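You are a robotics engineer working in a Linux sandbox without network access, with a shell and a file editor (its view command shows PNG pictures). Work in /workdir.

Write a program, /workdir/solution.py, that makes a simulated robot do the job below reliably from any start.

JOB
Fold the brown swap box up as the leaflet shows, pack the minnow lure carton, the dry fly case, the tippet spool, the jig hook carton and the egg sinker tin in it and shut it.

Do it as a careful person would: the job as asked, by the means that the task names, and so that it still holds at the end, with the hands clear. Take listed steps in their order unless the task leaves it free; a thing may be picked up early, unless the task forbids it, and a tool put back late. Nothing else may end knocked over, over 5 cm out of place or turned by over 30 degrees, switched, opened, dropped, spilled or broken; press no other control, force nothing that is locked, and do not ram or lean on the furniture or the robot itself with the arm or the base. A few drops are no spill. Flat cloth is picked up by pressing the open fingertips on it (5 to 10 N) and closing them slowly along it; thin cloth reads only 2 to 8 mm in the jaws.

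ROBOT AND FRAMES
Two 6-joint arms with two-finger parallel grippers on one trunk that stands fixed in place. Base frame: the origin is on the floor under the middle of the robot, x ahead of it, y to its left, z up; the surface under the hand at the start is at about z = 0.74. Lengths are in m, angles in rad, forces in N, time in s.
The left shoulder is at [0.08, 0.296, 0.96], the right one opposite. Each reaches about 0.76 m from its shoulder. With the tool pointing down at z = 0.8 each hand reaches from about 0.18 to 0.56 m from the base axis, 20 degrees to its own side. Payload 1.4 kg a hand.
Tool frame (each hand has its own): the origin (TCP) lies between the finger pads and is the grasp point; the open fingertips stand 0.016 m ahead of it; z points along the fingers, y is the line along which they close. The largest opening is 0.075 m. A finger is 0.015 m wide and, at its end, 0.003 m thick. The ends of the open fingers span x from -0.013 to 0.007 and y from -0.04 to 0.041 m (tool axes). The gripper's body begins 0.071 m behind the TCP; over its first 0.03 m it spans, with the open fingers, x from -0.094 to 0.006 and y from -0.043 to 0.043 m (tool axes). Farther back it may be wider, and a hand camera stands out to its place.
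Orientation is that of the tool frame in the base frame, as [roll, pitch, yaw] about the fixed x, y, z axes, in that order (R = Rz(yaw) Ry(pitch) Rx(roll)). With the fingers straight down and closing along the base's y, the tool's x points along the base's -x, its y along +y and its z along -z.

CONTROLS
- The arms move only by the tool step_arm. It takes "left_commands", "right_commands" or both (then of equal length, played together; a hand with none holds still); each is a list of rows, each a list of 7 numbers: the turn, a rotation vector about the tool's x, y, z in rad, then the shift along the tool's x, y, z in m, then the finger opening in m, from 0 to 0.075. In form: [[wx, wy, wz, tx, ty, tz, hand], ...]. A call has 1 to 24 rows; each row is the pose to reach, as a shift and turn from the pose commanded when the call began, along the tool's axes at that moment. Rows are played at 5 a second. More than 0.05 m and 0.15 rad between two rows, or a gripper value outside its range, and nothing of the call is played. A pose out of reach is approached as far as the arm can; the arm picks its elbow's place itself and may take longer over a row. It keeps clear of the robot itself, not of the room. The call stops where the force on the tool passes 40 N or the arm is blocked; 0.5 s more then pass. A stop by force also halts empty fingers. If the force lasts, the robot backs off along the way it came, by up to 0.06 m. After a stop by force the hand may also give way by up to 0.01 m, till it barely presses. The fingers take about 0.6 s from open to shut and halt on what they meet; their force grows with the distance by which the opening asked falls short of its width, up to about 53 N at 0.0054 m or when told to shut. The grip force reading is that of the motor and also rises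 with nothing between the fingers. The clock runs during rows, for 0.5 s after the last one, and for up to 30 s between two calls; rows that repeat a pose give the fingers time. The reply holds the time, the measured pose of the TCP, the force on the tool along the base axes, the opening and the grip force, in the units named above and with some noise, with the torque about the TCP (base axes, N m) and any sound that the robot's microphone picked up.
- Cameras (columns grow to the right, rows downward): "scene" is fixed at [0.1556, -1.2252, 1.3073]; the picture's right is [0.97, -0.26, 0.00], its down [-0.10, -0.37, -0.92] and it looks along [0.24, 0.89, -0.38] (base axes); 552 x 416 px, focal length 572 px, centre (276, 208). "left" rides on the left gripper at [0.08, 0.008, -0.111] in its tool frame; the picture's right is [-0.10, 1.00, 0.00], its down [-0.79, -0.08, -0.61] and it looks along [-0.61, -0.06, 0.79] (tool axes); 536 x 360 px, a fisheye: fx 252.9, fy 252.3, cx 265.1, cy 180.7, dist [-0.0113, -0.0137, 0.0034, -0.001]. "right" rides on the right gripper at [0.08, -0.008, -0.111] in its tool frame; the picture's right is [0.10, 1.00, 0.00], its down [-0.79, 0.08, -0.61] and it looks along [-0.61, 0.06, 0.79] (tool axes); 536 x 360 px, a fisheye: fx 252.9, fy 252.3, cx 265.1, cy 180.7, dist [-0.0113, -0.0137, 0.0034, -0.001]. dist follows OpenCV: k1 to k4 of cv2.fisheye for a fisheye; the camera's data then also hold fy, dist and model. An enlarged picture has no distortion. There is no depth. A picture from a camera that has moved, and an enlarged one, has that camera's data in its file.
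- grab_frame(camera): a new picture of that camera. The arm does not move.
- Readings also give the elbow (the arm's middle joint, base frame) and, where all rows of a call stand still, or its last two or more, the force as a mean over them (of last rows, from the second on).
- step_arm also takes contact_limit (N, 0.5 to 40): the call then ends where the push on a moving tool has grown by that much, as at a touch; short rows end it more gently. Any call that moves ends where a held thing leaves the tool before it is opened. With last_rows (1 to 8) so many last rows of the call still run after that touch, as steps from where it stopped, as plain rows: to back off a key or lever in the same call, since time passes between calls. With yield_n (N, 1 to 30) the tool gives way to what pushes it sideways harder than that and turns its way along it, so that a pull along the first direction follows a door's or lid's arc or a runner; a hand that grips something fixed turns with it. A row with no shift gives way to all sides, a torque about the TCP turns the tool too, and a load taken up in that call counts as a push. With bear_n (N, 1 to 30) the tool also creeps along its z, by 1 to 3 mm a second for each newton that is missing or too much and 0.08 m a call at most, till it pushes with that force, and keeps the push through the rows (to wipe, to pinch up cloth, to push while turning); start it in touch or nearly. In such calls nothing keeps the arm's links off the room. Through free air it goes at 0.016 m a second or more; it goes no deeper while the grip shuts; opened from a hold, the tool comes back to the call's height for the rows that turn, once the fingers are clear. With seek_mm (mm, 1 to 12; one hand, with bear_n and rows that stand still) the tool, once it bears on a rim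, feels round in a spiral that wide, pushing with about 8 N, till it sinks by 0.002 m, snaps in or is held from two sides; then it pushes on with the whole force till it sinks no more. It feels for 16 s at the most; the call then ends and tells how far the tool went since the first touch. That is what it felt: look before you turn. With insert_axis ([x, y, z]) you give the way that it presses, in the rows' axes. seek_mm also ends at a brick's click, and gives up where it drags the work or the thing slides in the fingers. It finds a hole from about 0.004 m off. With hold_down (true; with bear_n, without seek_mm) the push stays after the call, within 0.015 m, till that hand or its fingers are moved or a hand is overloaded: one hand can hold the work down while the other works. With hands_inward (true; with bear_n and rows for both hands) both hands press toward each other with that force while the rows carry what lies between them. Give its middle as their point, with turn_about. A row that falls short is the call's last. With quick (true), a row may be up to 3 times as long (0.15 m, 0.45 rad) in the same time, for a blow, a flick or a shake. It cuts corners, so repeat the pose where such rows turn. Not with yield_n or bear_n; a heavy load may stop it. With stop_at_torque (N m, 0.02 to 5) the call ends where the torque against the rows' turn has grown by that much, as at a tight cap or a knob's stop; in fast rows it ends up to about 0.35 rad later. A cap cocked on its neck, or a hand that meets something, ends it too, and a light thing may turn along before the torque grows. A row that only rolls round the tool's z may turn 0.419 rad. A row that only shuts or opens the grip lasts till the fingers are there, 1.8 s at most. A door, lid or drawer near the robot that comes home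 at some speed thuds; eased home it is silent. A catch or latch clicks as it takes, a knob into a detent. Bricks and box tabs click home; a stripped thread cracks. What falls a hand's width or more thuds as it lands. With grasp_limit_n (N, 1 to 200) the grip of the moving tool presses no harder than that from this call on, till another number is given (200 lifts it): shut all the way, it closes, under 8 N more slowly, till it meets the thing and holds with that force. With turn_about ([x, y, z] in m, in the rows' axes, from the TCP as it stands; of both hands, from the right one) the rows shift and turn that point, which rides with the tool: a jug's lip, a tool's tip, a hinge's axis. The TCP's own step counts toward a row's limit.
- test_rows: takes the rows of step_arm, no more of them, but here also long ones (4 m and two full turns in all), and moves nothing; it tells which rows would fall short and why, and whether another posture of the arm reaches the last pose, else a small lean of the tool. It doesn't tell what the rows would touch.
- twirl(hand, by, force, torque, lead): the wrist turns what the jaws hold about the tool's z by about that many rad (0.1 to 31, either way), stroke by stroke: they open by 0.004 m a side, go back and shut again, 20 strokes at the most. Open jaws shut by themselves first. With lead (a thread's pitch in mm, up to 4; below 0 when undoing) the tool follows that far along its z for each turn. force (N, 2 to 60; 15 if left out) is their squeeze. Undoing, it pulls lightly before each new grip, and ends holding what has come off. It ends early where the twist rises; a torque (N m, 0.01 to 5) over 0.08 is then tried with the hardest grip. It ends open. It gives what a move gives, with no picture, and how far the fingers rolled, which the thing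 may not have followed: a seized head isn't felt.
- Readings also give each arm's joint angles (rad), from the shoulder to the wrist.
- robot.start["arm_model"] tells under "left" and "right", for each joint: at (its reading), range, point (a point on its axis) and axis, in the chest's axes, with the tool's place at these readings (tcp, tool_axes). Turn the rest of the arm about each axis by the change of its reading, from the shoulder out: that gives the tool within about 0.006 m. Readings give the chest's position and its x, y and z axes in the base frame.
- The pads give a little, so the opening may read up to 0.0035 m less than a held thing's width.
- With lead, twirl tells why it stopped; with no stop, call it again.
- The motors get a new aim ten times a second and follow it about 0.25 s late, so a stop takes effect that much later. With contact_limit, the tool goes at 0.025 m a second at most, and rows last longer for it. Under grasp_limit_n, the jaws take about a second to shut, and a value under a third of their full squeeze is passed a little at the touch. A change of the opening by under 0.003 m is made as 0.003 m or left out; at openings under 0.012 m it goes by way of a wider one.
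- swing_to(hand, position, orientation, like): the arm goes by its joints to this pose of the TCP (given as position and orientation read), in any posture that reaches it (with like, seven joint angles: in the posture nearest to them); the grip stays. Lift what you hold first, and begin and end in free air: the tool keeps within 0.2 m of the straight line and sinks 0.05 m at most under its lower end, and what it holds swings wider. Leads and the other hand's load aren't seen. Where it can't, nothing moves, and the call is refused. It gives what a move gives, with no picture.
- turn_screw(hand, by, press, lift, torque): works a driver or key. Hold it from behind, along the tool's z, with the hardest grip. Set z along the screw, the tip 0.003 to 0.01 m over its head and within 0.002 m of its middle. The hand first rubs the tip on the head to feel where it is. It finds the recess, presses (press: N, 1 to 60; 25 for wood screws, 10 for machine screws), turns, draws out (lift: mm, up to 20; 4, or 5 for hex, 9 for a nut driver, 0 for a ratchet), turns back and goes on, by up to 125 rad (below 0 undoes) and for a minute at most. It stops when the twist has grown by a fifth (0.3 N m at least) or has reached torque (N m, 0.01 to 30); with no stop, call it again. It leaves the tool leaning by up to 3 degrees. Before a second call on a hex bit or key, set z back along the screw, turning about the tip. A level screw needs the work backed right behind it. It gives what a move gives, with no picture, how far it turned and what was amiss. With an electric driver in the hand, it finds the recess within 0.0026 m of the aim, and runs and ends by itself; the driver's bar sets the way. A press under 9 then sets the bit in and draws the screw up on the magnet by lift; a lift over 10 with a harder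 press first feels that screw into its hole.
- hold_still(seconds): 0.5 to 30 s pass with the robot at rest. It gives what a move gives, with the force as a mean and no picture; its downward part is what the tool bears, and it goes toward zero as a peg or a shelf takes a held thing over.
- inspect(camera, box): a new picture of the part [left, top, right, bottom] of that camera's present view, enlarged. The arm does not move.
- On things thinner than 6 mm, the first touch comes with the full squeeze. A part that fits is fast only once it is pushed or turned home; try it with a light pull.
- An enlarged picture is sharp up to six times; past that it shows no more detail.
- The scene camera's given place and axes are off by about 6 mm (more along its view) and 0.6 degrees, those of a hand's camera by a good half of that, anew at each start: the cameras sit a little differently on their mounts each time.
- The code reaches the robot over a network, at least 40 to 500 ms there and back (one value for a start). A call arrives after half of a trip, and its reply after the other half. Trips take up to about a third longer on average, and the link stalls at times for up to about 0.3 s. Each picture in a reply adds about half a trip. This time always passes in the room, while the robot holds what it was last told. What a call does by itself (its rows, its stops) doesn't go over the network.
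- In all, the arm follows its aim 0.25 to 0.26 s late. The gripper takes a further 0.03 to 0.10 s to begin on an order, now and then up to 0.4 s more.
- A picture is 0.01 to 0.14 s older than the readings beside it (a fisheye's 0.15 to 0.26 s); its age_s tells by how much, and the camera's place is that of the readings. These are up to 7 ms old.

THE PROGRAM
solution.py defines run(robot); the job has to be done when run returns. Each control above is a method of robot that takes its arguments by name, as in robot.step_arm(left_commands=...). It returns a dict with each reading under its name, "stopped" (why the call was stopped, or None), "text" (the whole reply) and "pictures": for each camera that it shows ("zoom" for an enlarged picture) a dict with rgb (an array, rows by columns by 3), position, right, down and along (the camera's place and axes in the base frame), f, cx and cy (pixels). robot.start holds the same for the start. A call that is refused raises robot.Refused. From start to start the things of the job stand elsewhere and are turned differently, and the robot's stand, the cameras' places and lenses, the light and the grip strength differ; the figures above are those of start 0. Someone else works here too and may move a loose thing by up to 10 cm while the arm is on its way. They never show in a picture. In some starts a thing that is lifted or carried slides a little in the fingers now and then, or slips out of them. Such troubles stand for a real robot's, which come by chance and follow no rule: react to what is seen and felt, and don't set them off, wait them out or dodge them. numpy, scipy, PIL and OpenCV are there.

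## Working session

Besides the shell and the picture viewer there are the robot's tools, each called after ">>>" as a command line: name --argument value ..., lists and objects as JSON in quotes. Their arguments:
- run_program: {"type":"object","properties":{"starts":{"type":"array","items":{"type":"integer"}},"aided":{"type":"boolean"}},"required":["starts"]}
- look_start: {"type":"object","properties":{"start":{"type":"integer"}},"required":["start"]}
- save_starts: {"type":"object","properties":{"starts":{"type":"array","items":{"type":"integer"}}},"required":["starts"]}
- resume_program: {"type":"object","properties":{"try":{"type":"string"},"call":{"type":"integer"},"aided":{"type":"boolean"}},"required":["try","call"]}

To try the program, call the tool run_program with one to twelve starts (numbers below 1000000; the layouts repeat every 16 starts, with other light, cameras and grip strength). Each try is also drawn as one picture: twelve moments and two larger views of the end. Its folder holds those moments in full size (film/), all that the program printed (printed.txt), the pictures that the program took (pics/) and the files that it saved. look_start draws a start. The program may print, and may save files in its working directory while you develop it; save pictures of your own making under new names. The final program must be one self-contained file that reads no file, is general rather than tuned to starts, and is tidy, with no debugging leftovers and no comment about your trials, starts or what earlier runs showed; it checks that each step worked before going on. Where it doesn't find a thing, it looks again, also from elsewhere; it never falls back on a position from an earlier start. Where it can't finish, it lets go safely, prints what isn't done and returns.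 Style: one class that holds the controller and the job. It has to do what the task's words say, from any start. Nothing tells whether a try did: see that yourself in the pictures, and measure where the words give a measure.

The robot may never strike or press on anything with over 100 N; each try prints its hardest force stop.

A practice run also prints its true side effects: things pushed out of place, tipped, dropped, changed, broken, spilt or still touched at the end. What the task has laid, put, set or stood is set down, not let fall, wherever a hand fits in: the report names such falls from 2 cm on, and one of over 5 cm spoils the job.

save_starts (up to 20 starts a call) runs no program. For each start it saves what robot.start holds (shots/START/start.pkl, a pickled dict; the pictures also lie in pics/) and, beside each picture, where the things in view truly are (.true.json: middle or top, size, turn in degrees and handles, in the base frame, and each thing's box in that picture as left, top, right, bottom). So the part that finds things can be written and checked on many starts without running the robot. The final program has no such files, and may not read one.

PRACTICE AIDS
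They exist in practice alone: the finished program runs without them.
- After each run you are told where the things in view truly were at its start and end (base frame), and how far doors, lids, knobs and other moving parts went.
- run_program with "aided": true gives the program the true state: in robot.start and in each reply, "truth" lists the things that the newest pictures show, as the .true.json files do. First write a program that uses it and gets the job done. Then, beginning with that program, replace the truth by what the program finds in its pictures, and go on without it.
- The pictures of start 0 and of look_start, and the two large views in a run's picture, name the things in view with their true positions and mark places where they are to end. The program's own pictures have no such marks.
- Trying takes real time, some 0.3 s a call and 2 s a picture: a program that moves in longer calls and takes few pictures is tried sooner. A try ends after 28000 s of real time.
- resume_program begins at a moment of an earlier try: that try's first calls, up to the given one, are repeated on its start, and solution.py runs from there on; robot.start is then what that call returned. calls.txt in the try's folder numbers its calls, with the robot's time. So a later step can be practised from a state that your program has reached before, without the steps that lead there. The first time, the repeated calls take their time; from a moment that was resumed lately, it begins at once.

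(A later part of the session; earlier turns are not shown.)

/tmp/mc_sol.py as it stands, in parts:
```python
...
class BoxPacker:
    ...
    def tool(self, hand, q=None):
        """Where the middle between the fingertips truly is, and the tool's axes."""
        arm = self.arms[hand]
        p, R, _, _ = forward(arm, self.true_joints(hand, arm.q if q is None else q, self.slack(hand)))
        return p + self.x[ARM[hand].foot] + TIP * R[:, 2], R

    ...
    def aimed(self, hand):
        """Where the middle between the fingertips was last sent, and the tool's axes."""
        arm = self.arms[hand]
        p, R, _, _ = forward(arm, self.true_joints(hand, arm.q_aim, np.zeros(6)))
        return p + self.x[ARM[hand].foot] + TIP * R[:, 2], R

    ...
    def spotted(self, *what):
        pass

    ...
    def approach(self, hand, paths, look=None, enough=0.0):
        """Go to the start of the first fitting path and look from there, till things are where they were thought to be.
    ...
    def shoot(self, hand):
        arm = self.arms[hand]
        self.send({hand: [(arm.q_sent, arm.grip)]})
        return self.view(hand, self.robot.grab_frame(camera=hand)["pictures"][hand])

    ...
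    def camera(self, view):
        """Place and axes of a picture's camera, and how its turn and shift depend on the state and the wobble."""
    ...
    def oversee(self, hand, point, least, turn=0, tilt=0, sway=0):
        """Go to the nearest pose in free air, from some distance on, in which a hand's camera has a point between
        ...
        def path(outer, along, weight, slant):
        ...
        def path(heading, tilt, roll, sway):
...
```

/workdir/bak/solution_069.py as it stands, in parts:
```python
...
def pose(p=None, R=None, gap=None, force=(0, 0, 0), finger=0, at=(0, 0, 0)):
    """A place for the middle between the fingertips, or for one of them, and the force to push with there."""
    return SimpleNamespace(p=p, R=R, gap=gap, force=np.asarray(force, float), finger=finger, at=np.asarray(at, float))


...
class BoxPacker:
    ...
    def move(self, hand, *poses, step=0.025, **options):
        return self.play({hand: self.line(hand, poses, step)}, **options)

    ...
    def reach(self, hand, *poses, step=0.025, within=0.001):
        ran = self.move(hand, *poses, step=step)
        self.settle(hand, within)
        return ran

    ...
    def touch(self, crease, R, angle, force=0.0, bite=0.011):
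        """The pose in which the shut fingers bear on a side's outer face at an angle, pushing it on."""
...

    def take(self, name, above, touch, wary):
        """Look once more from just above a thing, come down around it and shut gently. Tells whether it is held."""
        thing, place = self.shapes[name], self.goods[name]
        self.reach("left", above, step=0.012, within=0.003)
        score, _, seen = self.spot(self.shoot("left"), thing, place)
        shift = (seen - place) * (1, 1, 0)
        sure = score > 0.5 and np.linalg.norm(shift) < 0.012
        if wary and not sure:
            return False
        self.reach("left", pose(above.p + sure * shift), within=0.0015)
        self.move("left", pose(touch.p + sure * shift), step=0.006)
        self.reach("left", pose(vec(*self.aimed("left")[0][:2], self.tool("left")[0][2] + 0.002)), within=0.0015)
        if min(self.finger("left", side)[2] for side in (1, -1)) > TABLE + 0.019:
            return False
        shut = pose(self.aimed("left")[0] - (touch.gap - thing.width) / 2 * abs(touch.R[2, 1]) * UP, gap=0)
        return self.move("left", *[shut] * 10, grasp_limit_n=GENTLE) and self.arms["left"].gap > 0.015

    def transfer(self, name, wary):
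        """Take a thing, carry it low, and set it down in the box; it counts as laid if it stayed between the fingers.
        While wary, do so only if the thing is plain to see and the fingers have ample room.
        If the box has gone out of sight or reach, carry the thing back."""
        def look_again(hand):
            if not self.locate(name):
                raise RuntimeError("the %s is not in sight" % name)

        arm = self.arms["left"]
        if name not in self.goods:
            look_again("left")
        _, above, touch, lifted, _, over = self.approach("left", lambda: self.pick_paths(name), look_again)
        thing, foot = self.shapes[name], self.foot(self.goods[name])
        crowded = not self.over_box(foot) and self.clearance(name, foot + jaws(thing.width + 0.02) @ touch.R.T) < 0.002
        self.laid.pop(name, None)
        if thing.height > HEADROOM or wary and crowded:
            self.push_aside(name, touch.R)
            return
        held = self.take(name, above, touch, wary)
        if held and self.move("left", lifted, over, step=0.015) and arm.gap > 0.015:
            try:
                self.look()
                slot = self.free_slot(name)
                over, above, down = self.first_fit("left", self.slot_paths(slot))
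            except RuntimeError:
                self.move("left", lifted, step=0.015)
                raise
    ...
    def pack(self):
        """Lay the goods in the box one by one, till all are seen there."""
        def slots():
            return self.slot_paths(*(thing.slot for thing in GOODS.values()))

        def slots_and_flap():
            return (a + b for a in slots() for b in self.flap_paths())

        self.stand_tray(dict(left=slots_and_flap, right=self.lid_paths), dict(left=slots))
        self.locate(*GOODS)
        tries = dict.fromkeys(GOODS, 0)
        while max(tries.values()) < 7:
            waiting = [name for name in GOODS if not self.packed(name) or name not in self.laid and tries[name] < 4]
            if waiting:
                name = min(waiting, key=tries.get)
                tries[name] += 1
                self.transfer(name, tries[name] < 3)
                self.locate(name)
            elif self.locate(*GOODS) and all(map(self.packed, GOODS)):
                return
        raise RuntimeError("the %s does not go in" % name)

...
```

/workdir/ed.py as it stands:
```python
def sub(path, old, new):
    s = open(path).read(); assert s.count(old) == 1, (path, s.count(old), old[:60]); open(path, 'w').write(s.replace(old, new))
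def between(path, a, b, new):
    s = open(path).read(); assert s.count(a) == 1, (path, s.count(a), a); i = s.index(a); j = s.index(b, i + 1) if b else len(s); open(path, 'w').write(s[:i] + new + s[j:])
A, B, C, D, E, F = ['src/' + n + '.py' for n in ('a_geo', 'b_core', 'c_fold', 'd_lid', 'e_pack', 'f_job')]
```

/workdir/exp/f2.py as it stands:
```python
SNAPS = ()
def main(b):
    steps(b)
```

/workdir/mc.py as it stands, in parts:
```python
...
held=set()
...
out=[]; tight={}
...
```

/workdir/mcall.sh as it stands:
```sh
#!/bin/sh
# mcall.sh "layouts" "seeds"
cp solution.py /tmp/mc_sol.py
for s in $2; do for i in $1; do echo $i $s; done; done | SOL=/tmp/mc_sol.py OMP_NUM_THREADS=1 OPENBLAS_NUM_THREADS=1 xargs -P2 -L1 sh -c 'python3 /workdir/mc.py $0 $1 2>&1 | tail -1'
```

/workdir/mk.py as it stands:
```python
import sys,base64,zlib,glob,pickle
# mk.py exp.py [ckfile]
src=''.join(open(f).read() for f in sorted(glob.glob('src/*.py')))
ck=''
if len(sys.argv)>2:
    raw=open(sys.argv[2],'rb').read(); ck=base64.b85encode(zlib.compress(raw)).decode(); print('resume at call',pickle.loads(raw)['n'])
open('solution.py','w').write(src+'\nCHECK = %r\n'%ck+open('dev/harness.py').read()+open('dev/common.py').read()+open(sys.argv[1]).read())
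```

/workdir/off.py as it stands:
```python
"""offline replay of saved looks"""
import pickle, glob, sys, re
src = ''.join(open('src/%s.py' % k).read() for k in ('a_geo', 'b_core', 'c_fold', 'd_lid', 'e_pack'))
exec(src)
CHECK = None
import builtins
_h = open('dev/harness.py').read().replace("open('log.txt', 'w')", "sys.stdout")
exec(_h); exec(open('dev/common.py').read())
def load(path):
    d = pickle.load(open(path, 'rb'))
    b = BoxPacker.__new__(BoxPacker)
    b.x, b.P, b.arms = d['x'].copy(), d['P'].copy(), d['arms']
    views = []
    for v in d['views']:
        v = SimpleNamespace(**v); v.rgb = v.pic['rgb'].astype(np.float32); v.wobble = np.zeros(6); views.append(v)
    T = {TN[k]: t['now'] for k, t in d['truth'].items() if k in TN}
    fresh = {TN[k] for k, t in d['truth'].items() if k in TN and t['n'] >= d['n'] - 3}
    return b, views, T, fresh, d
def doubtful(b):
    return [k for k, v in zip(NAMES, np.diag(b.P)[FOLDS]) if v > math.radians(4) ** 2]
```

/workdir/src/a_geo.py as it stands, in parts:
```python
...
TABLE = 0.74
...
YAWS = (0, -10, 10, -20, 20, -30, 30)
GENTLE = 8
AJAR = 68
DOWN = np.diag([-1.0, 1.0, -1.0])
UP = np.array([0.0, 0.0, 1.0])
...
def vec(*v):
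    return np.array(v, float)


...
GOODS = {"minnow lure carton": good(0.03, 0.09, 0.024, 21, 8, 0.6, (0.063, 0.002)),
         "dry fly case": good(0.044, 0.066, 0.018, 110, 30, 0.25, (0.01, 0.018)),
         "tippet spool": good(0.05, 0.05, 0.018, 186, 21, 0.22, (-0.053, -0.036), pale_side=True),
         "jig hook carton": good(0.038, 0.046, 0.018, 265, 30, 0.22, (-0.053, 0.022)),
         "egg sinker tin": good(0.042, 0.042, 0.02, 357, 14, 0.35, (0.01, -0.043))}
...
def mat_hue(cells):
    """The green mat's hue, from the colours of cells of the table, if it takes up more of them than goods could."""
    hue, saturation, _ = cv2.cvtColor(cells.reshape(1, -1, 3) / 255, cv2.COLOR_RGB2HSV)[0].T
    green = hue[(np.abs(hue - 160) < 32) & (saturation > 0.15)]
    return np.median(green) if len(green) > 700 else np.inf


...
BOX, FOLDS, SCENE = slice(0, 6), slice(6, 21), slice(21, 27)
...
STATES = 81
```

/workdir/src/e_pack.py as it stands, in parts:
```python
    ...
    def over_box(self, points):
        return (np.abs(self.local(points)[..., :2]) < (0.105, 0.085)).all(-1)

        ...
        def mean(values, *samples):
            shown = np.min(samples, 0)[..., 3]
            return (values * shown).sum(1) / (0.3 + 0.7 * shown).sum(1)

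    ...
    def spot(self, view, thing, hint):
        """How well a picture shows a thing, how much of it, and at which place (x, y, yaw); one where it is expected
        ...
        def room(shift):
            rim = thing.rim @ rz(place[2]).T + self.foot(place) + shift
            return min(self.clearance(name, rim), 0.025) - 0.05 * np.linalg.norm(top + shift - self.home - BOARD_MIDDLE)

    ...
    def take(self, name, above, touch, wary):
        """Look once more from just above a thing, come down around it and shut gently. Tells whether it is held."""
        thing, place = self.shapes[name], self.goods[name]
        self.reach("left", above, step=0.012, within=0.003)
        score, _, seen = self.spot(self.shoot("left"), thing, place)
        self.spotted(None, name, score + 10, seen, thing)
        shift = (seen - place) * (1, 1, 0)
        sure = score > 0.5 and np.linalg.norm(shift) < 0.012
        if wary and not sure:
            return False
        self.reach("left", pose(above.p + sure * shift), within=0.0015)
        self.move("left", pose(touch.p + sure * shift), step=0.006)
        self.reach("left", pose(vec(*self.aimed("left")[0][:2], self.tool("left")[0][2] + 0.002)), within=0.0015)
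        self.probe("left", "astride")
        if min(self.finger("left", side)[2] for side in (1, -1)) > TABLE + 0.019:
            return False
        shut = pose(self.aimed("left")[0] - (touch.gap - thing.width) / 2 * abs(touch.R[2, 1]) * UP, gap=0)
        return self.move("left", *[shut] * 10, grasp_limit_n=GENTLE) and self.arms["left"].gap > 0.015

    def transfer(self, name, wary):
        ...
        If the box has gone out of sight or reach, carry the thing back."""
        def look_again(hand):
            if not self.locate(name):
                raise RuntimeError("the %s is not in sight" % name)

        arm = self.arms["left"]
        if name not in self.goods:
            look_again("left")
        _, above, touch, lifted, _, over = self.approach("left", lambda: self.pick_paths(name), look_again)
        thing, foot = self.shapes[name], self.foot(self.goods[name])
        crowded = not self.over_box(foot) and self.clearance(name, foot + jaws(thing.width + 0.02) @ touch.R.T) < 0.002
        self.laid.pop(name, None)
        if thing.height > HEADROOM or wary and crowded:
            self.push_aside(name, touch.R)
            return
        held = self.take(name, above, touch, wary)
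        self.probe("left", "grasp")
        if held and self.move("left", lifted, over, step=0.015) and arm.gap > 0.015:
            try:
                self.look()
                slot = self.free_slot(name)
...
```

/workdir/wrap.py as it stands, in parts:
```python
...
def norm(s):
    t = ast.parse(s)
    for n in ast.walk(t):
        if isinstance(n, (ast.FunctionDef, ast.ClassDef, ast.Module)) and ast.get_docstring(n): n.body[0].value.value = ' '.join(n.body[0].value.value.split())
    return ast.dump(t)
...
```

```bash
cd /workdir && cat > t60.py <<'EOF'
from off import *
from multiprocessing import Pool
def one(path):
    cv2.setNumThreads(1)
    b,views,T,fresh,d=load(path); v=views[0]; b.home=d['home']; out=[]
    if v.camera!='left' or len(b.x)!=STATES or not d['truth']: return out
    eye=b.camera(v)[0]
    for n in GOODS:
        t=d['truth'].get(n)
        if not(t and t['n']==d['n']): continue
        c=np.array(t['centre'])
        if b.over_box(c) or np.linalg.norm(c[:2]-b.tool('left')[0][:2])>.15: continue
        s,sh,p=b.spot(v,GOODS[n],vec(*c[:2],t['yaw']+90))
        if s>max(.55,1.42-sh): out.append((path.split('/')[1],d['n'],n,c,t['tilt'],p[:2]-c[:2],eye,np.linalg.norm(c[:2]-b.tool('left')[0][:2]),b.tool('left')[0][2]))
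    return out
if __name__=='__main__':
    fs=sorted(glob.glob('runs/05[78]*/g_*.pkl')+glob.glob('runs/06[2-7]*/g_*.pkl'))
    fs=[f for f in fs if int(f.split('start')[1].split('/')[0])%16 in (1,2,4,7,9,11,13,14) and int(f[-8:-4])>400]
    print(len(fs))
    with Pool(2) as p: R=sum(p.map(one,fs,5),[])
    pickle.dump(R,open('/tmp/r60.pkl','wb'))
EOF
time python3 t60.py; cat > /tmp/p.py <<'EOF'
import pickle,numpy as np
R=pickle.load(open('/tmp/r60.pkl','rb'))
el=lambda r: np.degrees(np.arctan2(r[6][2]-r[3][2],np.linalg.norm(r[6][:2]-r[3][:2])))
for k in sorted({r[0] for r in R},key=lambda k:int(k.split('start')[1])%16):
    Q=[r for r in R if r[0]==k]
    g=[r[5] for r in Q if r[2][0] in 'djm' and el(r)>50]
    if not g: continue
    g=np.median(g,0)
    for n in 'te':
        q=[r for r in Q if r[2][0]==n]
        if q and max(r[4] for r in q)>3:
            print(int(k.split('start')[1])%16,k,n,'tilt',q[0][4],' '.join('%.0f°:%.0f,%.0f'%(el(r),*((r[5]-g)*1e3)) for r in q if el(r)>50 or r[7]<.025)[:210])
E=[r for r in R if r[4]<3 and r[7]<.025 and r[8]<.79]
for n in 'mdtje':
    a=[]
    for r in E:
        g=[x[5] for x in R if x[0]==r[0] and x[2][0] in 'djm' and el(x)>50]
        if r[2][0]==n and g: a.append(r[5]-np.median(g,0))
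    print(n,'flat, last look',len(a),(np.mean(a,0)*1e3).round(1),(np.std(a,0)*1e3).round(1))
EOF
python3 /tmp/p.py
```

```text
1078
1 057_start17 t tilt 17 72°:1,8 54°:3,11
1 063_start65 t tilt 17 73°:1,7 47°:5,12 36°:3,14
1 064_start81 t tilt 17 71°:1,8 47°:4,12 36°:5,14
1 062_start49 t tilt 17 73°:1,8 80°:3,5 48°:2,1 38°:4,14
2 064_start82 e tilt 16 54°:-2,0 43°:3,9 33°:4,2
2 057_start18 e tilt 16 45°:2,3
2 062_start50 e tilt 16 44°:2,11 33°:2,3
2 063_start66 e tilt 16 46°:1,10 35°:2,1
4 062_start52 e tilt 17 69°:-1,-2 46°:0,-3 36°:1,-7
4 058_start36 e tilt 17 69°:0,-0 46°:1,-2
7 057_start39 t tilt 16 74°:-3,3 71°:-1,0 75°:-2,-0
7 064_start87 t tilt 16 75°:-5,3 77°:-1,-1 74°:-0,-2
7 058_start55 t tilt 16 74°:-2,1 77°:-1,-1
7 063_start71 t tilt 16 75°:-3,1 76°:-1,-1 74°:-1,-3
9 057_start25 t tilt 19 71°:-5,5 75°:-2,3 45°:-1,5 45°:-0,7 45°:1,6 46°:1,6 75°:1,3
9 067_start137 t tilt 19 71°:-4,5 76°:-2,3 70°:-1,5 66°:-1,5
9 063_start57 t tilt 19 73°:-3,2 74°:-1,1 72°:-2,2 66°:-2,1
9 064_start73 t tilt 19 72°:-3,5 76°:-1,1 71°:-1,4 67°:-1,3
9 063_start73 t tilt 19 72°:-3,3 76°:-1,1 71°:-1,3 67°:-1,3
9 057_start9 t tilt 19 72°:-4,4 77°:0,1 47°:0,4 77°:1,3 77°:-0,6
9 062_start57 t tilt 19 73°:-3,3 75°:1,3 71°:-1,4 66°:-1,3
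9 058_start41 t tilt 19 72°:-4,4 75°:-1,1 72°:-1,3
11 063_start59 t tilt 17 46°:3,-4 37°:3,-4
11 058_start43 t tilt 17 47°:1,-5
13 064_start77 t tilt 19 71°:-1,3 53°:2,-1 44°:3,-3
13 064_start77 e tilt 20 62°:-1,1 69°:2,-2 47°:3,-1 37°:3,-3
13 058_start45 t tilt 19 71°:-2,5 53°:1,6
13 058_start45 e tilt 20 62°:-3,3 70°:1,3 48°:2,2 47°:1,3 48°:-1,5
13 062_start61 t tilt 19 70°:-3,7 52°:2,1 43°:1,-3
13 062_start61 e tilt 20 62°:-4,5 69°:-1,4 43°:1,2 30°:-1,2
14 067_start158 e tilt 15 72°:-3,-1 43°:3,1 30°:7,4
14 062_start62 e tilt 15 68°:1,0 42°:4,1 30°:7,4
14 063_start78 e tilt 15 70°:-2,-1 42°:4,1 29°:9,3 42°:4,-2 30°:2,1
14 064_start94 e tilt 15 71°:-1,-1 43°:4,1 43°:2,0 32°:5,5 65°:4,-1 44°:4,1 32°:5,5 64°:3,-2 43°:3,-1 32°:2,-2 41°:2,-4 43°:2,-4 32°:3,-3 62°:1,-1 43°:2,-2 31°:3,-4 61°:3,0 42°:3,-2 31°:3,-4 60°:2,-1 71°:1,-1 43°:2,-3 31°:3,-3 59°:2,-1
14 057_start30 e tilt 15 69°:-2,-1 41°:1,0
14 067_start142 e tilt 15 72°:-3,-0 45°:3,3 32°:1,6
14 058_start46 e tilt 15 69°:1,2 43°:2,3 43°:4,4 43°:3,3
14 067_start126 e tilt 15 71°:-4,1 42°:1,3 30°:5,7
m flat, last look 25 [1.2 0.9] [3.7 1.7]
d flat, last look 23 [1.9 0.1] [3.  1.5]
t flat, last look 10 [-0.2 -1.7] [2.4 2.6]
j flat, last look 20 [ 0.9 -0.6] [2.1 1.7]
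e flat, last look 19 [ 1.2 -0.2] [2.3 3.3]
real	1m49.039s
user	2m38.611s
sys	0m55.236s
```

```bash
cd /workdir && cat > /tmp/e.py <<'EOF'
from ed import *
sub(E, '''    def take(self, name, above, touch, wary):''', '''    def take(self, name, above, touch, wary, deeper):''')
sub(E, '''        self.reach("left", pose(above.p + sure * shift), within=0.0015)
        self.move("left", pose(touch.p + sure * shift), step=0.006)
''', '''        shift = sure * shift + thing.round * deeper * touch.R[:, 2] * (1, 1, 0)
        self.reach("left", pose(above.p + shift), within=0.0015)
        self.move("left", pose(touch.p + shift), step=0.006)
''')
sub(E, '''    def transfer(self, name, wary):''', '''    def transfer(self, name, wary, deeper):''')
sub(E, '''        If the box has gone out of sight or reach, carry the thing back."""''',
'''        Take a round thing that much deeper between the fingers, so that their edges can't squeeze it out.
        If the box has gone out of sight or reach, carry the thing back."""''')
sub(E, '''self.take(name, above, touch, wary)''', '''self.take(name, above, touch, wary, deeper)''')
sub(E, '''                tries[name] += 1
                self.transfer(name, tries[name] < 3)
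''', '''                self.transfer(name, wary=tries[name] < 2, deeper=0.01 * (tries[name] % 3))
                tries[name] += 1
''')
EOF
PYTHONPATH=. python3 /tmp/e.py && python3 mk.py exp/f2.py && sh mcall.sh "14" "1"
```

```text
14 1 OK  519  | 
```

>>> run_program --starts '[731211,731214,190,94]'

```text
start 731211: the program ran to its end; ended at 1357 s after 771 calls; force stops 0; side effects: none; picture: runs/071_start731211/film.png
truly, at the start (base frame, m): brown swap box middle [0.4, -0.19, 0.741], turned -180.0 degrees; minnow lure carton middle [0.505, 0.13, 0.76], turned -90.0 degrees; brown swap box inside top [0.4, -0.192, 0.743], turned -180.0 degrees; dry fly case middle [0.42, 0.17, 0.757], turned -90.0 degrees; tippet spool middle [0.506, 0.03, 0.756], turned -71.0 degrees; jig hook carton middle [0.42, 0.078, 0.757], turned -90.0 degrees; egg sinker tin middle [0.351, 0.072, 0.758], turned -84.0 degrees; brown swap box right front ear middle [0.277, -0.085, 0.741], turned to -0.0 degrees (shut 90.0, open 0.0); brown swap box right side middle [0.277, -0.19, 0.741], turned to 0.0 degrees (shut 90.0, open 0.0); brown swap box front wall middle [0.4, -0.087, 0.741], turned to -0.0 degrees (shut 90.0, open 0.0); brown swap box wall top middle [0.4, -0.062, 0.741], turned to -0.0 degrees (shut 90.0, open 0.0); brown swap box inner wall middle [0.4, -0.038, 0.741], turned to 0.0 degrees (shut 90.0, open 0.0); brown swap box right back ear middle [0.277, -0.293, 0.741], turned to 0.0 degrees (shut 90.0, open 0.0); brown swap box back wall middle [0.4, -0.294, 0.741], turned to -0.0 degrees (shut 90.0, open 0.0); brown swap box left front ear middle [0.523, -0.085, 0.741], turned to -0.0 degrees (shut 90.0, open 0.0); brown swap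 box left side middle [0.523, -0.19, 0.741], turned to 0.0 degrees (shut 90.0, open 0.0)
truly, at the end (base frame, m): brown swap box middle [0.392, -0.179, 0.741], turned 171.0 degrees; brown swap box inside top [0.392, -0.181, 0.743], turned 171.0 degrees; brown swap box back wall middle [0.379, -0.261, 0.763], turned to 87.0 degrees (shut 90.0, open 0.0); brown swap box right back ear middle [0.303, -0.244, 0.763], turned to 89.3 degrees (shut 90.0, open 0.0); brown swap box lid middle [0.391, -0.186, 0.784], turned to 93.1 degrees (shut 90.0, open 0.0); brown swap box right lid wing middle [0.295, -0.168, 0.768], turned to 87.7 degrees (shut 90.0, open 0.0); brown swap box right side middle [0.291, -0.163, 0.763], turned to 89.1 degrees (shut 90.0, open 0.0); swap goods board middle [0.4, 0.13, 0.744], turned -90.0 degrees; brown swap box left side middle [0.492, -0.196, 0.763], turned to 89.1 degrees (shut 90.0, open 0.0); brown swap box wall top middle [0.405, -0.102, 0.785], turned to 79.7 degrees (shut 90.0, open 0.0); brown swap box lid flap middle [0.403, -0.11, 0.767], turned to 86.4 degrees (shut 90.0, open 0.0); brown swap box inner wall middle [0.404, -0.105, 0.765], turned to 99.2 degrees (shut 90.0, open 0.0); brown swap box right front ear middle [0.331, -0.09, 0.763], turned to 89.5 degrees (shut 90.0, open 0.0); brown swap box front wall middle [0.405, -0.098, 0.763], turned to 89.4 degrees (shut 90.0, open 0.0)
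truly, parts that move: brown swap box right front ear turns from 90 (shut) to 0 (open) degrees: -0 at the start, -8.9 to 158.6 on the way, 89.5 at the end; brown swap box right side turns from 90 (shut) to 0 (open) degrees: 0 at the start, 0 to 138.6 on the way, 89.1 at the end; brown swap box front wall turns from 90 (shut) to 0 (open) degrees: -0 at the start, -0.6 to 91.2 on the way, 89.4 at the end; brown swap box wall top turns from 90 (shut) to 0 (open) degrees: -0 at the start, -0 to 96.5 on the way, 79.7 at the end; brown swap box inner wall turns from 90 (shut) to 0 (open) degrees: 0 at the start, 0 to 108 on the way, 99.2 at the end; brown swap box right back ear turns from 90 (shut) to 0 (open) degrees: 0 at the start, -8.9 to 151.7 on the way, 89.3 at the end; brown swap box back wall turns from 90 (shut) to 0 (open) degrees: -0 at the start, -0 to 90.6 on the way, 87 at the end; brown swap box left front ear turns from 90 (shut) to 0 (open) degrees: -0 at the start, -19.7 to 159.3 on the way, 89.5 at the end

start 731214: the program ran to its end; ended at 1728 s after 907 calls; force stops 0; side effects: none; picture: runs/071_start731214/film.png
truly, at the start (base frame, m): brown swap box middle [0.45, -0.29, 0.741], turned -180.0 degrees; minnow lure carton middle [0.566, 0.007, 0.76], turned -100.0 degrees; brown swap box inside top [0.45, -0.292, 0.743], turned -180.0 degrees; dry fly case middle [0.488, 0.06, 0.757], turned -100.0 degrees; tippet spool middle [0.401, -0.023, 0.757], turned 109.0 degrees; jig hook carton middle [0.473, -0.031, 0.757], turned -100.0 degrees; egg sinker tin middle [0.313, 0.052, 0.755], turned 3.0 degrees; brown swap box right front ear middle [0.327, -0.185, 0.741], turned to -0.0 degrees (shut 90.0, open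 0.0); brown swap box right side middle [0.327, -0.29, 0.741], turned to 0.0 degrees (shut 90.0, open 0.0); brown swap box front wall middle [0.45, -0.187, 0.741], turned to -0.0 degrees (shut 90.0, open 0.0); brown swap box wall top middle [0.45, -0.162, 0.741], turned to -0.0 degrees (shut 90.0, open 0.0); brown swap box inner wall middle [0.45, -0.138, 0.741], turned to 0.0 degrees (shut 90.0, open 0.0); brown swap box right back ear middle [0.327, -0.393, 0.741], turned to 0.0 degrees (shut 90.0, open 0.0); brown swap box back wall middle [0.45, -0.394, 0.741], turned to -0.0 degrees (shut 90.0, open 0.0); brown swap box left front ear middle [0.573, -0.185, 0.741], turned to -0.0 degrees (shut 90.0, open 0.0); brown swap box left side middle [0.573, -0.29, 0.741], turned to 0.0 degrees (shut 90.0, open 0.0)
truly, at the end (base frame, m): brown swap box middle [0.352, -0.224, 0.741], turned 162.0 degrees; brown swap box inside top [0.352, -0.226, 0.743], turned 162.0 degrees; brown swap box back wall middle [0.326, -0.302, 0.763], turned to 87.0 degrees (shut 90.0, open 0.0); brown swap box right back ear middle [0.254, -0.274, 0.763], turned to 89.3 degrees (shut 90.0, open 0.0); brown swap box lid middle [0.35, -0.231, 0.784], turned to 92.9 degrees (shut 90.0, open 0.0); brown swap box right lid wing middle [0.258, -0.198, 0.768], turned to 88.2 degrees (shut 90.0, open 0.0); brown swap box left side middle [0.449, -0.256, 0.763], turned to 89.1 degrees (shut 90.0, open 0.0); brown swap box right side middle [0.255, -0.192, 0.763], turned to 89.1 degrees (shut 90.0, open 0.0); brown swap box wall top middle [0.377, -0.149, 0.785], turned to 81.3 degrees (shut 90.0, open 0.0); brown swap box lid flap middle [0.374, -0.157, 0.767], turned to 86.5 degrees (shut 90.0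, open 0.0); brown swap box inner wall middle [0.375, -0.153, 0.764], turned to 97.6 degrees (shut 90.0, open 0.0); brown swap box front wall middle [0.378, -0.146, 0.763], turned to 89.4 degrees (shut 90.0, open 0.0); brown swap box right front ear middle [0.306, -0.126, 0.763], turned to 89.5 degrees (shut 90.0, open 0.0)
truly, parts that move: brown swap box right front ear turns from 90 (shut) to 0 (open) degrees: -0 at the start, -19 to 156.9 on the way, 89.5 at the end; brown swap box right side turns from 90 (shut) to 0 (open) degrees: 0 at the start, 0 to 142.7 on the way, 89.1 at the end; brown swap box front wall turns from 90 (shut) to 0 (open) degrees: -0 at the start, -1.2 to 90.8 on the way, 89.4 at the end; brown swap box wall top turns from 90 (shut) to 0 (open) degrees: -0 at the start, -0 to 96.2 on the way, 81.3 at the end; brown swap box inner wall turns from 90 (shut) to 0 (open) degrees: 0 at the start, 0 to 106.5 on the way, 97.6 at the end; brown swap box right back ear turns from 90 (shut) to 0 (open) degrees: 0 at the start, -19 to 143.9 on the way, 89.3 at the end; brown swap box back wall turns from 90 (shut) to 0 (open) degrees: -0 at the start, -0.2 to 90.6 on the way, 87 at the end; brown swap box left front ear turns from 90 (shut) to 0 (open) degrees: -0 at the start, -25.8 to 149.5 on the way, 89.5 at the end

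start 190: the program ran to its end; ended at 1495 s after 884 calls; force stops 0; side effects: none; picture: runs/071_start190/film.png
truly, at the start (base frame, m): brown swap box middle [0.45, -0.29, 0.741], turned -180.0 degrees; minnow lure carton middle [0.566, 0.007, 0.76], turned -100.0 degrees; brown swap box inside top [0.45, -0.292, 0.743], turned -180.0 degrees; dry fly case middle [0.488, 0.06, 0.757], turned -100.0 degrees; tippet spool middle [0.401, -0.023, 0.757], turned 109.0 degrees; jig hook carton middle [0.473, -0.031, 0.757], turned -100.0 degrees; egg sinker tin middle [0.313, 0.052, 0.755], turned 3.0 degrees; brown swap box right front ear middle [0.327, -0.185, 0.741], turned to -0.0 degrees (shut 90.0, open 0.0); brown swap box right side middle [0.327, -0.29, 0.741], turned to 0.0 degrees (shut 90.0, open 0.0); brown swap box front wall middle [0.45, -0.187, 0.741], turned to -0.0 degrees (shut 90.0, open 0.0); swap goods board middle [0.462, 0.024, 0.744], turned -100.0 degrees; brown swap box wall top middle [0.45, -0.162, 0.741], turned to -0.0 degrees (shut 90.0, open 0.0); brown swap box inner wall middle [0.45, -0.138, 0.741], turned to 0.0 degrees (shut 90.0, open 0.0); brown swap box right back ear middle [0.327, -0.393, 0.741], turned to 0.0 degrees (shut 90.0, open 0.0); brown swap box back wall middle [0.45, -0.394, 0.741], turned to -0.0 degrees (shut 90.0, open 0.0); brown swap box left front ear middle [0.573, -0.185, 0.741], turned to -0.0 degrees (shut 90.0, open 0.0)
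truly, at the end (base frame, m): brown swap box middle [0.347, -0.219, 0.741], turned 162.0 degrees; brown swap box inside top [0.347, -0.22, 0.743], turned 162.0 degrees; brown swap box back wall middle [0.321, -0.297, 0.763], turned to 87.0 degrees (shut 90.0, open 0.0); brown swap box right back ear middle [0.249, -0.269, 0.763], turned to 89.3 degrees (shut 90.0, open 0.0); brown swap box lid middle [0.345, -0.225, 0.785], turned to 92.7 degrees (shut 90.0, open 0.0); brown swap box left lid wing middle [0.439, -0.253, 0.768], turned to 88.0 degrees (shut 90.0, open 0.0); brown swap box left side middle [0.444, -0.25, 0.763], turned to 89.1 degrees (shut 90.0, open 0.0); brown swap box right lid wing middle [0.253, -0.192, 0.768], turned to 87.5 degrees (shut 90.0, open 0.0); brown swap box right side middle [0.25, -0.187, 0.763], turned to 89.7 degrees (shut 90.0, open 0.0); brown swap box wall top middle [0.371, -0.144, 0.785], turned to 81.9 degrees (shut 90.0, open 0.0); brown swap box lid flap middle [0.369, -0.152, 0.768], turned to 86.7 degrees (shut 90.0, open 0.0); brown swap box inner wall middle [0.37, -0.148, 0.764], turned to 97.0 degrees (shut 90.0, open 0.0); brown swap box front wall middle [0.372, -0.141, 0.763], turned to 89.4 degrees (shut 90.0, open 0.0); brown swap box right front ear middle [0.301, -0.121, 0.763], turned to 89.5 degrees (shut 90.0, open 0.0)
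truly, parts that move: brown swap box right front ear turns from 90 (shut) to 0 (open) degrees: -0 at the start, -12.9 to 158.6 on the way, 89.5 at the end; brown swap box right side turns from 90 (shut) to 0 (open) degrees: 0 at the start, 0 to 140.5 on the way, 89.7 at the end; brown swap box front wall turns from 90 (shut) to 0 (open) degrees: -0 at the start, -1.5 to 90.9 on the way, 89.4 at the end; brown swap box wall top turns from 90 (shut) to 0 (open) degrees: -0 at the start, -0.2 to 97.5 on the way, 81.9 at the end; brown swap box inner wall turns from 90 (shut) to 0 (open) degrees: 0 at the start, 0 to 106.9 on the way, 97 at the end; brown swap box right back ear turns from 90 (shut) to 0 (open) degrees: 0 at the start, -12.9 to 146.5 on the way, 89.3 at the end; brown swap box back wall turns from 90 (shut) to 0 (open) degrees: -0 at the start, -0.2 to 90.6 on the way, 87 at the end; brown swap box left front ear turns from 90 (shut) to 0 (open) degrees: -0 at the start, -25.9 to 152.3 on the way, 89.5 at the end

start 94: the program ran to its end; ended at 1581 s after 887 calls; force stops 1, the hardest at 40 N; side effects: none; picture: runs/071_start94/film.png
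truly, at the start (base frame, m): brown swap box middle [0.45, -0.29, 0.741], turned -180.0 degrees; minnow lure carton middle [0.566, 0.007, 0.76], turned -100.0 degrees; brown swap box inside top [0.45, -0.292, 0.743], turned -180.0 degrees; dry fly case middle [0.488, 0.06, 0.757], turned -100.0 degrees; tippet spool middle [0.401, -0.023, 0.757], turned 109.0 degrees; jig hook carton middle [0.473, -0.031, 0.757], turned -100.0 degrees; egg sinker tin middle [0.313, 0.052, 0.755], turned 3.0 degrees; brown swap box right side middle [0.327, -0.29, 0.741], turned to 0.0 degrees (shut 90.0, open 0.0); brown swap box right front ear middle [0.327, -0.185, 0.741], turned to -0.0 degrees (shut 90.0, open 0.0); brown swap box right back ear middle [0.327, -0.393, 0.741], turned to 0.0 degrees (shut 90.0, open 0.0); brown swap box front wall middle [0.45, -0.187, 0.741], turned to -0.0 degrees (shut 90.0, open 0.0); brown swap box wall top middle [0.45, -0.162, 0.741], turned to -0.0 degrees (shut 90.0, open 0.0); brown swap box inner wall middle [0.45, -0.138, 0.741], turned to 0.0 degrees (shut 90.0, open 0.0); brown swap box back wall middle [0.45, -0.394, 0.741], turned to -0.0 degrees (shut 90.0, open 0.0); brown swap box right lid wing middle [0.337, -0.494, 0.741], turned to 0.0 degrees (shut 90.0, open 0.0); brown swap box left side middle [0.573, -0.29, 0.741], turned to 0.0 degrees (shut 90.0, open 0.0)
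truly, at the end (base frame, m): brown swap box middle [0.35, -0.221, 0.741], turned 162.0 degrees; brown swap box inside top [0.349, -0.222, 0.743], turned 162.0 degrees; brown swap box back wall middle [0.324, -0.3, 0.763], turned to 87.0 degrees (shut 90.0, open 0.0); brown swap box right back ear middle [0.252, -0.272, 0.763], turned to 89.3 degrees (shut 90.0, open 0.0); brown swap box lid middle [0.347, -0.228, 0.785], turned to 92.9 degrees (shut 90.0, open 0.0); brown swap box left side middle [0.447, -0.252, 0.763], turned to 89.1 degrees (shut 90.0, open 0.0); brown swap box right lid wing middle [0.255, -0.195, 0.768], turned to 87.5 degrees (shut 90.0, open 0.0); brown swap box right side middle [0.253, -0.19, 0.763], turned to 89.4 degrees (shut 90.0, open 0.0); brown swap box wall top middle [0.374, -0.146, 0.785], turned to 81.5 degrees (shut 90.0, open 0.0); brown swap box lid flap middle [0.371, -0.154, 0.767], turned to 86.5 degrees (shut 90.0, open 0.0); brown swap box inner wall middle [0.372, -0.15, 0.764], turned to 97.4 degrees (shut 90.0, open 0.0); brown swap box front wall middle [0.375, -0.143, 0.763], turned to 89.4 degrees (shut 90.0, open 0.0); brown swap box right front ear middle [0.302, -0.123, 0.763], turned to 89.5 degrees (shut 90.0, open 0.0)
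truly, parts that move: brown swap box right side turns from 90 (shut) to 0 (open) degrees: 0 at the start, 0 to 141.2 on the way, 89.4 at the end; brown swap box right front ear turns from 90 (shut) to 0 (open) degrees: -0 at the start, -14.4 to 154.7 on the way, 89.5 at the end; brown swap box right back ear turns from 90 (shut) to 0 (open) degrees: 0 at the start, -14.4 to 143.6 on the way, 89.3 at the end; brown swap box front wall turns from 90 (shut) to 0 (open) degrees: -0 at the start, -0.4 to 90.8 on the way, 89.4 at the end; brown swap box wall top turns from 90 (shut) to 0 (open) degrees: -0 at the start, -0 to 97 on the way, 81.5 at the end; brown swap box inner wall turns from 90 (shut) to 0 (open) degrees: 0 at the start, 0 to 106.2 on the way, 97.4 at the end; brown swap box back wall turns from 90 (shut) to 0 (open) degrees: -0 at the start, -0.1 to 90.6 on the way, 87 at the end; brown swap box right lid wing turns from 90 (shut) to 0 (open) degrees: 0 at the start, -1.1 to 147.2 on the way, 87.5 at the end
```

```bash
cd /workdir && for r in 731211 731214 190 94; do echo "== $r"; awk '/===== pack/,/===== shut/' runs/071_start$r/log.txt | grep -E "l (egg si|tippet) (1[01]\.|0\.[6-9]|1\.)|STOP|TROUBLE| grasp | laid " | sed 's/ miss .* gap/ gap/; s/; the comm.*//' | cut -c1-120; done; ls runs/071_start731211/*.pkl | grep ck_
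```

```text
== 731211
  spot 509 l tippet 0.67  [ 69. 213.]
  spot 509 l egg si 1.09  [-85. 239.]
  spot 512 l tippet 0.72  [ 72. 222.]
# 530 grasp left t 1032.3 tip [ 64.8 314.    8.9] gap 0.0294 grip 8.2
# 537 laid left t 1044.8 tip [60.6 -0.4  9.9] gap 0.0294 grip 7.7
# 549 grasp left t 1057.9 tip [-43.4 343.9  33.9] gap 0.0725 grip 0.1
  spot 556 l tippet 0.86  [ 77. 217.]
  spot 559 l tippet 10.81  [ 78. 217.]
# 566 grasp left t 1077.1 tip [ 73.7 216.8   8.3] gap 0.0494 grip 6.4
# 567 STOP stopped in row 7 (left hand): the held thing left the tool
  spot 573 l tippet 0.92  [ 77. 211.]
# 597 grasp left t 1108.2 tip [-17.8 248.9   9.7] gap 0.0374 grip 7.5
# 606 laid left t 1121.1 tip [-55.4  23.1   9.7] gap 0.0374 grip 7.3
  spot 613 l egg si 0.85  [-83. 238.]
  spot 618 l egg si 10.91  [-82. 236.]
# 625 grasp left t 1142.9 tip [-83.6 238.3  11.7] gap 0.0413 grip 6.6
# 635 laid left t 1157.5 tip [  6.4 -43.8  11.2] gap 0.0413 grip 6.3
  spot 639 l egg si 1.05  [  9. -44.]
# 647 grasp left t 1170.3 tip [-36.  347.2  34.8] gap 0.0722 grip 0.1
  spot 654 l tippet 0.92  [ 81. 208.]
  spot 657 l tippet 10.86  [ 81. 207.]
# 667 grasp left t 1192.1 tip [ 78.2 202.7   2. ] gap 0.0494 grip 8.2
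# 676 laid left t 1205.7 tip [-55.7 -33.6   6.5] gap 0.0494 grip 8.6
  spot 680 l tippet 1.09  [-55. -26.]
# 698 grasp left t 1229.5 tip [-32.2 347.8   9.7] gap 0.0438 grip 7.6
# 706 laid left t 1242.7 tip [ 7.3 17.7  5.9] gap 0.0438 grip 7.8
  spot 712 l tippet 1.00  [-56. -26.]
  spot 712 l egg si 0.83  [  8. -45.]
== 731214
  spot 617 l tippet 1.06  [-21. 198.]
  spot 627 l egg si 1.10  [-126.  243.]
# 649 grasp left t 1327.7 tip [120.8 276.5  18.8] gap 0.0333 grip 7.1
# 658 laid left t 1342.9 tip [67.4 -1.5 14.9] gap 0.0331 grip 6.7
# 678 grasp left t 1369.7 tip [ 29.1 311.1   8.9] gap 0.0444 grip 11.1
# 688 laid left t 1386.1 tip [ 8.  17.9 10.9] gap 0.0443 grip 11.0
  spot 695 l tippet 1.06  [-21. 201.]
  spot 701 l tippet 10.94  [-22. 199.]
# 714 grasp left t 1419.4 tip [-23.6 199.4  10.9] gap 0.0491 grip 6.1
# 724 laid left t 1436.3 tip [-51.5 -36.8   8.1] gap 0.0492 grip 6.6
  spot 728 l tippet 1.09  [-52. -38.]
# 744 grasp left t 1463.0 tip [ 77.8 222.3  13.3] gap 0.0384 grip 6.9
# 751 laid left t 1475.7 tip [-53.   24.1  10.8] gap 0.0379 grip 4.3
  spot 758 l egg si 0.93  [-126.  251.]
  spot 762 l egg si 10.80  [-124.  254.]
# 774 grasp left t 1505.5 tip [-122.6  255.4   14.7] gap 0.0342 grip 0.2
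  spot 790 l egg si 1.09  [-123.  235.]
  spot 793 l egg si 0.90  [-123.  236.]
  spot 798 l egg si 10.81  [-120.  240.]
# 807 grasp left t 1554.5 tip [-124.2  233.6   12. ] gap 0.0439 grip 10.3
# 808 STOP stopped in row 3 (left hand): the held thing left the tool
  spot 814 l egg si 0.91  [-125.  234.]
  spot 817 l egg si 0.92  [-123.  236.]
  spot 822 l egg si 10.81  [-122.  240.]
# 831 grasp left t 1582.7 tip [-118.4  229.6   18.5] gap 0.0414 grip 7.9
# 841 laid left t 1599.4 tip [ 15.7 -49.8  20.6] gap 0.0413 grip 7.5
  spot 845 l egg si 0.94  [ 16. -48.]
  spot 847 l tippet 1.08  [-52. -34.]
  spot 847 l egg si 0.94  [ 17. -48.]
== 190
  spot 641 l tippet 1.07  [-17. 195.]
  spot 651 l egg si 1.09  [-121.  241.]
# 671 grasp left t 1208.7 tip [132.5 278.   15.1] gap 0.0294 grip 9.0
# 680 laid left t 1222.0 tip [63.7 -2.6 14.2] gap 0.0294 grip 8.1
# 707 grasp left t 1251.3 tip [ 41.2 304.9   9.9] gap 0.0444 grip 6.9
# 715 laid left t 1264.1 tip [ 3.6 19.2 10. ] gap 0.0444 grip 6.9
  spot 722 l tippet 1.08  [-18. 201.]
  spot 726 l tippet 11.06  [-18. 200.]
# 737 grasp left t 1286.7 tip [-18.6 200.1  10.8] gap 0.049 grip 4.8
# 746 laid left t 1299.5 tip [-55.  -36.8   8.1] gap 0.049 grip 5.1
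  spot 750 l tippet 1.09  [-53. -37.]
# 771 grasp left t 1324.9 tip [ 52.9 215.7   8.5] gap 0.0372 grip 11.9
# 780 laid left t 1337.7 tip [-53.5  23.    6.3] gap 0.0372 grip 11.3
  spot 787 l egg si 0.98  [-150.  259.]
  spot 790 l egg si 1.06  [-148.  259.]
  spot 798 l egg si 11.04  [-149.  261.]
# 808 grasp left t 1366.2 tip [-147.9  260.6    5.8] gap 0.0399 grip 20.8
# 817 laid left t 1380.2 tip [ 10.  -47.2  15.1] gap 0.0403 grip 6.7
  spot 821 l egg si 1.00  [ 12. -51.]
  spot 823 l tippet 1.08  [-52. -34.]
  spot 823 l egg si 0.99  [ 12. -51.]
== 94
  spot 638 l tippet 0.94  [-21. 197.]
  spot 644 l egg si 0.95  [-127.  241.]
# 666 grasp left t 1264.0 tip [133.1 284.2  13.1] gap 0.03 grip 12.1
# 676 laid left t 1278.6 tip [65.4 -2.1 12.2] gap 0.0299 grip 5.6
# 699 grasp left t 1306.2 tip [ 42.2 309.6   7.9] gap 0.0438 grip 6.1
# 708 laid left t 1320.0 tip [ 9.3 17.4  9.9] gap 0.0438 grip 6.9
  spot 716 l tippet 1.08  [-18. 200.]
  spot 723 l tippet 11.00  [-19. 199.]
# 737 grasp left t 1353.8 tip [-18.9 199.   11.8] gap 0.049 grip 12.1
# 746 laid left t 1369.0 tip [-54.8 -38.5   8. ] gap 0.049 grip 11.7
  spot 750 l tippet 0.94  [-54. -38.]
# 774 grasp left t 1399.5 tip [ 51.  217.4   8. ] gap 0.0375 grip 7.9
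# 780 laid left t 1410.0 tip [-56.3  19.8   6.3] gap 0.0375 grip 7.9
  spot 787 l egg si 0.94  [-126.  250.]
  spot 792 l egg si 10.84  [-124.  253.]
# 797 grasp left t 1431.3 tip [-123.8  254.3   11.8] gap 0.0399 grip 5.8
# 798 STOP stopped in row 3 (left hand): the held thing left the tool
  spot 804 l egg si 0.94  [-126.  248.]
  spot 807 l egg si 0.96  [-126.  248.]
  spot 811 l egg si 10.85  [-124.  253.]
# 821 grasp left t 1455.6 tip [-119.4  246.5   15.6] gap 0.041 grip 10.7
# 828 laid left t 1468.1 tip [ 15.2 -47.9  20.1] gap 0.0409 grip 10.1
  spot 832 l egg si 0.83  [ 17. -55.]
  spot 834 l tippet 0.97  [-52. -36.]
  spot 834 l egg si 0.85  [ 18. -54.]
runs/071_start731211/ck_find.pkl
runs/071_start731211/ck_fold_back.pkl
runs/071_start731211/ck_fold_ears.pkl
runs/071_start731211/ck_fold_front.pkl
runs/071_start731211/ck_fold_sides.pkl
runs/071_start731211/ck_fold_wings.pkl
runs/071_start731211/ck_pack.pkl
runs/071_start731211/ck_shut.pkl
```

```bash
cd /workdir && cp -r src bak/src_071 && cat > /tmp/e.py <<'EOF'
from ed import *
between(E, '''    def take(self, name''', '''        self.reach("left", pose(vec(*self.aimed("left")[0][:2], self.tool''', '''    def take(self, name, above, touch, plumb, tries):
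        """Look once more from just above a thing, come down around it and shut gently. Tells whether it is held.
        The fingers' front edges would squeeze a round thing out, so they go as far as its place seen from straight
        above, and farther after it got away."""
        thing, place = self.shapes[name], self.goods[name]
        self.reach("left", above, step=0.012, within=0.003)
        score, _, seen = self.spot(self.shoot("left"), thing, place)
        self.spotted(None, name, score + 10, seen, thing)
        sure = score > 0.5 and np.linalg.norm((seen - place)[:2]) < 0.012
        if tries < WARY and not sure:
            return False
        shift, ahead = sure * (seen - place) * (1, 1, 0), touch.R[:, 2] * (1, 1, 0)
        if thing.round and np.linalg.norm((plumb - place)[:2]) < 0.02:
            shift += np.clip((plumb - place - shift) @ ahead / (ahead @ ahead), 0.01 * (tries % 3), 0.022) * ahead
        self.reach("left", pose(above.p + shift), within=0.0015)
        self.move("left", pose(touch.p + shift), step=0.006)
''')
between(E, '''    def transfer(self, name''', '''        def look_again(hand):''', '''    def transfer(self, name, tries):
        """Take a thing, carry it low, and set it down in the box; it counts as laid if it stayed between the fingers.
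        In the first tries, do so only if the thing is plain to see and the fingers have ample room.
        If the box has gone out of sight or reach, carry the thing back."""
''')
sub(E, '''        _, above, touch, lifted, _, over = self.approach(''', '''        if self.shapes[name].round and self.oversee("left", vec(*self.goods[name][:2], TABLE), 0.11):
            look_again("left")
        plumb = self.goods[name]
        _, above, touch, lifted, _, over = self.approach(''')
sub(E, '''or wary and crowded:''', '''or tries < WARY and crowded:''')
sub(E, '''self.take(name, above, touch, wary, deeper)''', '''self.take(name, above, touch, plumb, tries)''')
sub(E, '''self.transfer(name, wary=tries[name] < 2, deeper=0.01 * (tries[name] % 3))''', '''self.transfer(name, tries[name])''')
sub(A, '''GENTLE = 8
''', '''GENTLE = 8
WARY = 2
''')
EOF
PYTHONPATH=. python3 /tmp/e.py && sed -n '/    def take(self/,/    def set_down/p' src/e_pack.py && cat > t61.py <<'EOF'
from off import *
import json
b,views,T,fresh,d=load(sorted(glob.glob('runs/071_start731211/g_*.pkl'))[-1]); b.home=d['home']; b.x[SCENE]=0
for n in (752,755,758,765,768,787,791,795):
    f='runs/070_start731211/pics/%d_left'%n
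    pic=json.load(open(f+'.json')); pic['rgb']=np.ascontiguousarray(cv2.imread(f+'.png')[:,:,::-1])
    v=SimpleNamespace(camera='scene',pic=pic,rgb=pic['rgb'].astype(np.float32),hidden=views[0].hidden*0,wobble=np.zeros(6))
    s,sh,p=b.spot(v,GOODS['tippet spool'],vec(.4,.1,0)); print(n,'%.2f %.2f'%(s,sh),p[:2].round(3))
EOF
python3 t61.py; python3 mk.py exp/f2.py && sh mcall.sh "14 9 7 11" "1"
```

```text
    def take(self, name, above, touch, plumb, tries):
        """Look once more from just above a thing, come down around it and shut gently. Tells whether it is held.
        The fingers' front edges would squeeze a round thing out, so they go as far as its place seen from straight
        above, and farther after it got away."""
        thing, place = self.shapes[name], self.goods[name]
        self.reach("left", above, step=0.012, within=0.003)
        score, _, seen = self.spot(self.shoot("left"), thing, place)
        self.spotted(None, name, score + 10, seen, thing)
        sure = score > 0.5 and np.linalg.norm((seen - place)[:2]) < 0.012
        if tries < WARY and not sure:
            return False
        shift, ahead = sure * (seen - place) * (1, 1, 0), touch.R[:, 2] * (1, 1, 0)
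        if thing.round and np.linalg.norm((plumb - place)[:2]) < 0.02:
            shift += np.clip((plumb - place - shift) @ ahead / (ahead @ ahead), 0.01 * (tries % 3), 0.022) * ahead
        self.reach("left", pose(above.p + shift), within=0.0015)
        self.move("left", pose(touch.p + shift), step=0.006)
        self.reach("left", pose(vec(*self.aimed("left")[0][:2], self.tool("left")[0][2] + 0.002)), within=0.0015)
        self.probe("left", "astride")
        if min(self.finger("left", side)[2] for side in (1, -1)) > TABLE + 0.019:
            return False
        shut = pose(self.aimed("left")[0] - (touch.gap - thing.width) / 2 * abs(touch.R[2, 1]) * UP, gap=0)
        return self.move("left", *[shut] * 10, grasp_limit_n=GENTLE) and self.arms["left"].gap > 0.015

    def transfer(self, name, tries):
        """Take a thing, carry it low, and set it down in the box; it counts as laid if it stayed between the fingers.
        In the first tries, do so only if the thing is plain to see and the fingers have ample room.
        If the box has gone out of sight or reach, carry the thing back."""
        def look_again(hand):
            if not self.locate(name):
                raise RuntimeError("the %s is not in sight" % name)

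        arm = self.arms["left"]
        if name not in self.goods:
            look_again("left")
        if self.shapes[name].round and self.oversee("left", vec(*self.goods[name][:2], TABLE), 0.11):
            look_again("left")
        plumb = self.goods[name]
        _, above, touch, lifted, _, over = self.approach("left", lambda: self.pick_paths(name), look_again)
        thing, foot = self.shapes[name], self.foot(self.goods[name])
        crowded = not self.over_box(foot) and self.clearance(name, foot + jaws(thing.width + 0.02) @ touch.R.T) < 0.002
        self.laid.pop(name, None)
        if thing.height > HEADROOM or tries < WARY and crowded:
            self.push_aside(name, touch.R)
            return
        held = self.take(name, above, touch, plumb, tries)
        self.probe("left", "grasp")
        if held and self.move("left", lifted, over, step=0.015) and arm.gap > 0.015:
            try:
                self.look()
                slot = self.free_slot(name)
                over, above, down = self.first_fit("left", self.slot_paths(slot))
            except RuntimeError:
                self.move("left", lifted, step=0.015)
                raise
            aimed = self.reach("left", over, above, step=0.012, within=0.0015)
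            if aimed and self.move("left", down, down, step=0.005) and arm.gap > 0.015:
                self.laid[name] = slot
            self.probe("left", "laid")
        self.goods[name][:2] = self.tool("left")[0][:2]
        self.set_down()

    def set_down(self):
752 0.69 1.00 [ 0.457 -0.073]
755 0.59 1.00 [ 0.458 -0.078]
758 0.67 1.00 [ 0.463 -0.073]
765 0.62 1.00 [ 0.463 -0.068]
768 0.67 1.00 [ 0.439 -0.069]
787 0.67 1.00 [ 0.452 -0.063]
791 0.61 1.00 [ 0.455 -0.078]
795 0.59 1.00 [ 0.457 -0.066]
14 1 OK  525  | 
9 1 OK  544  | 
7 1 OK  551  | 
11 1 OK  496  | 
```

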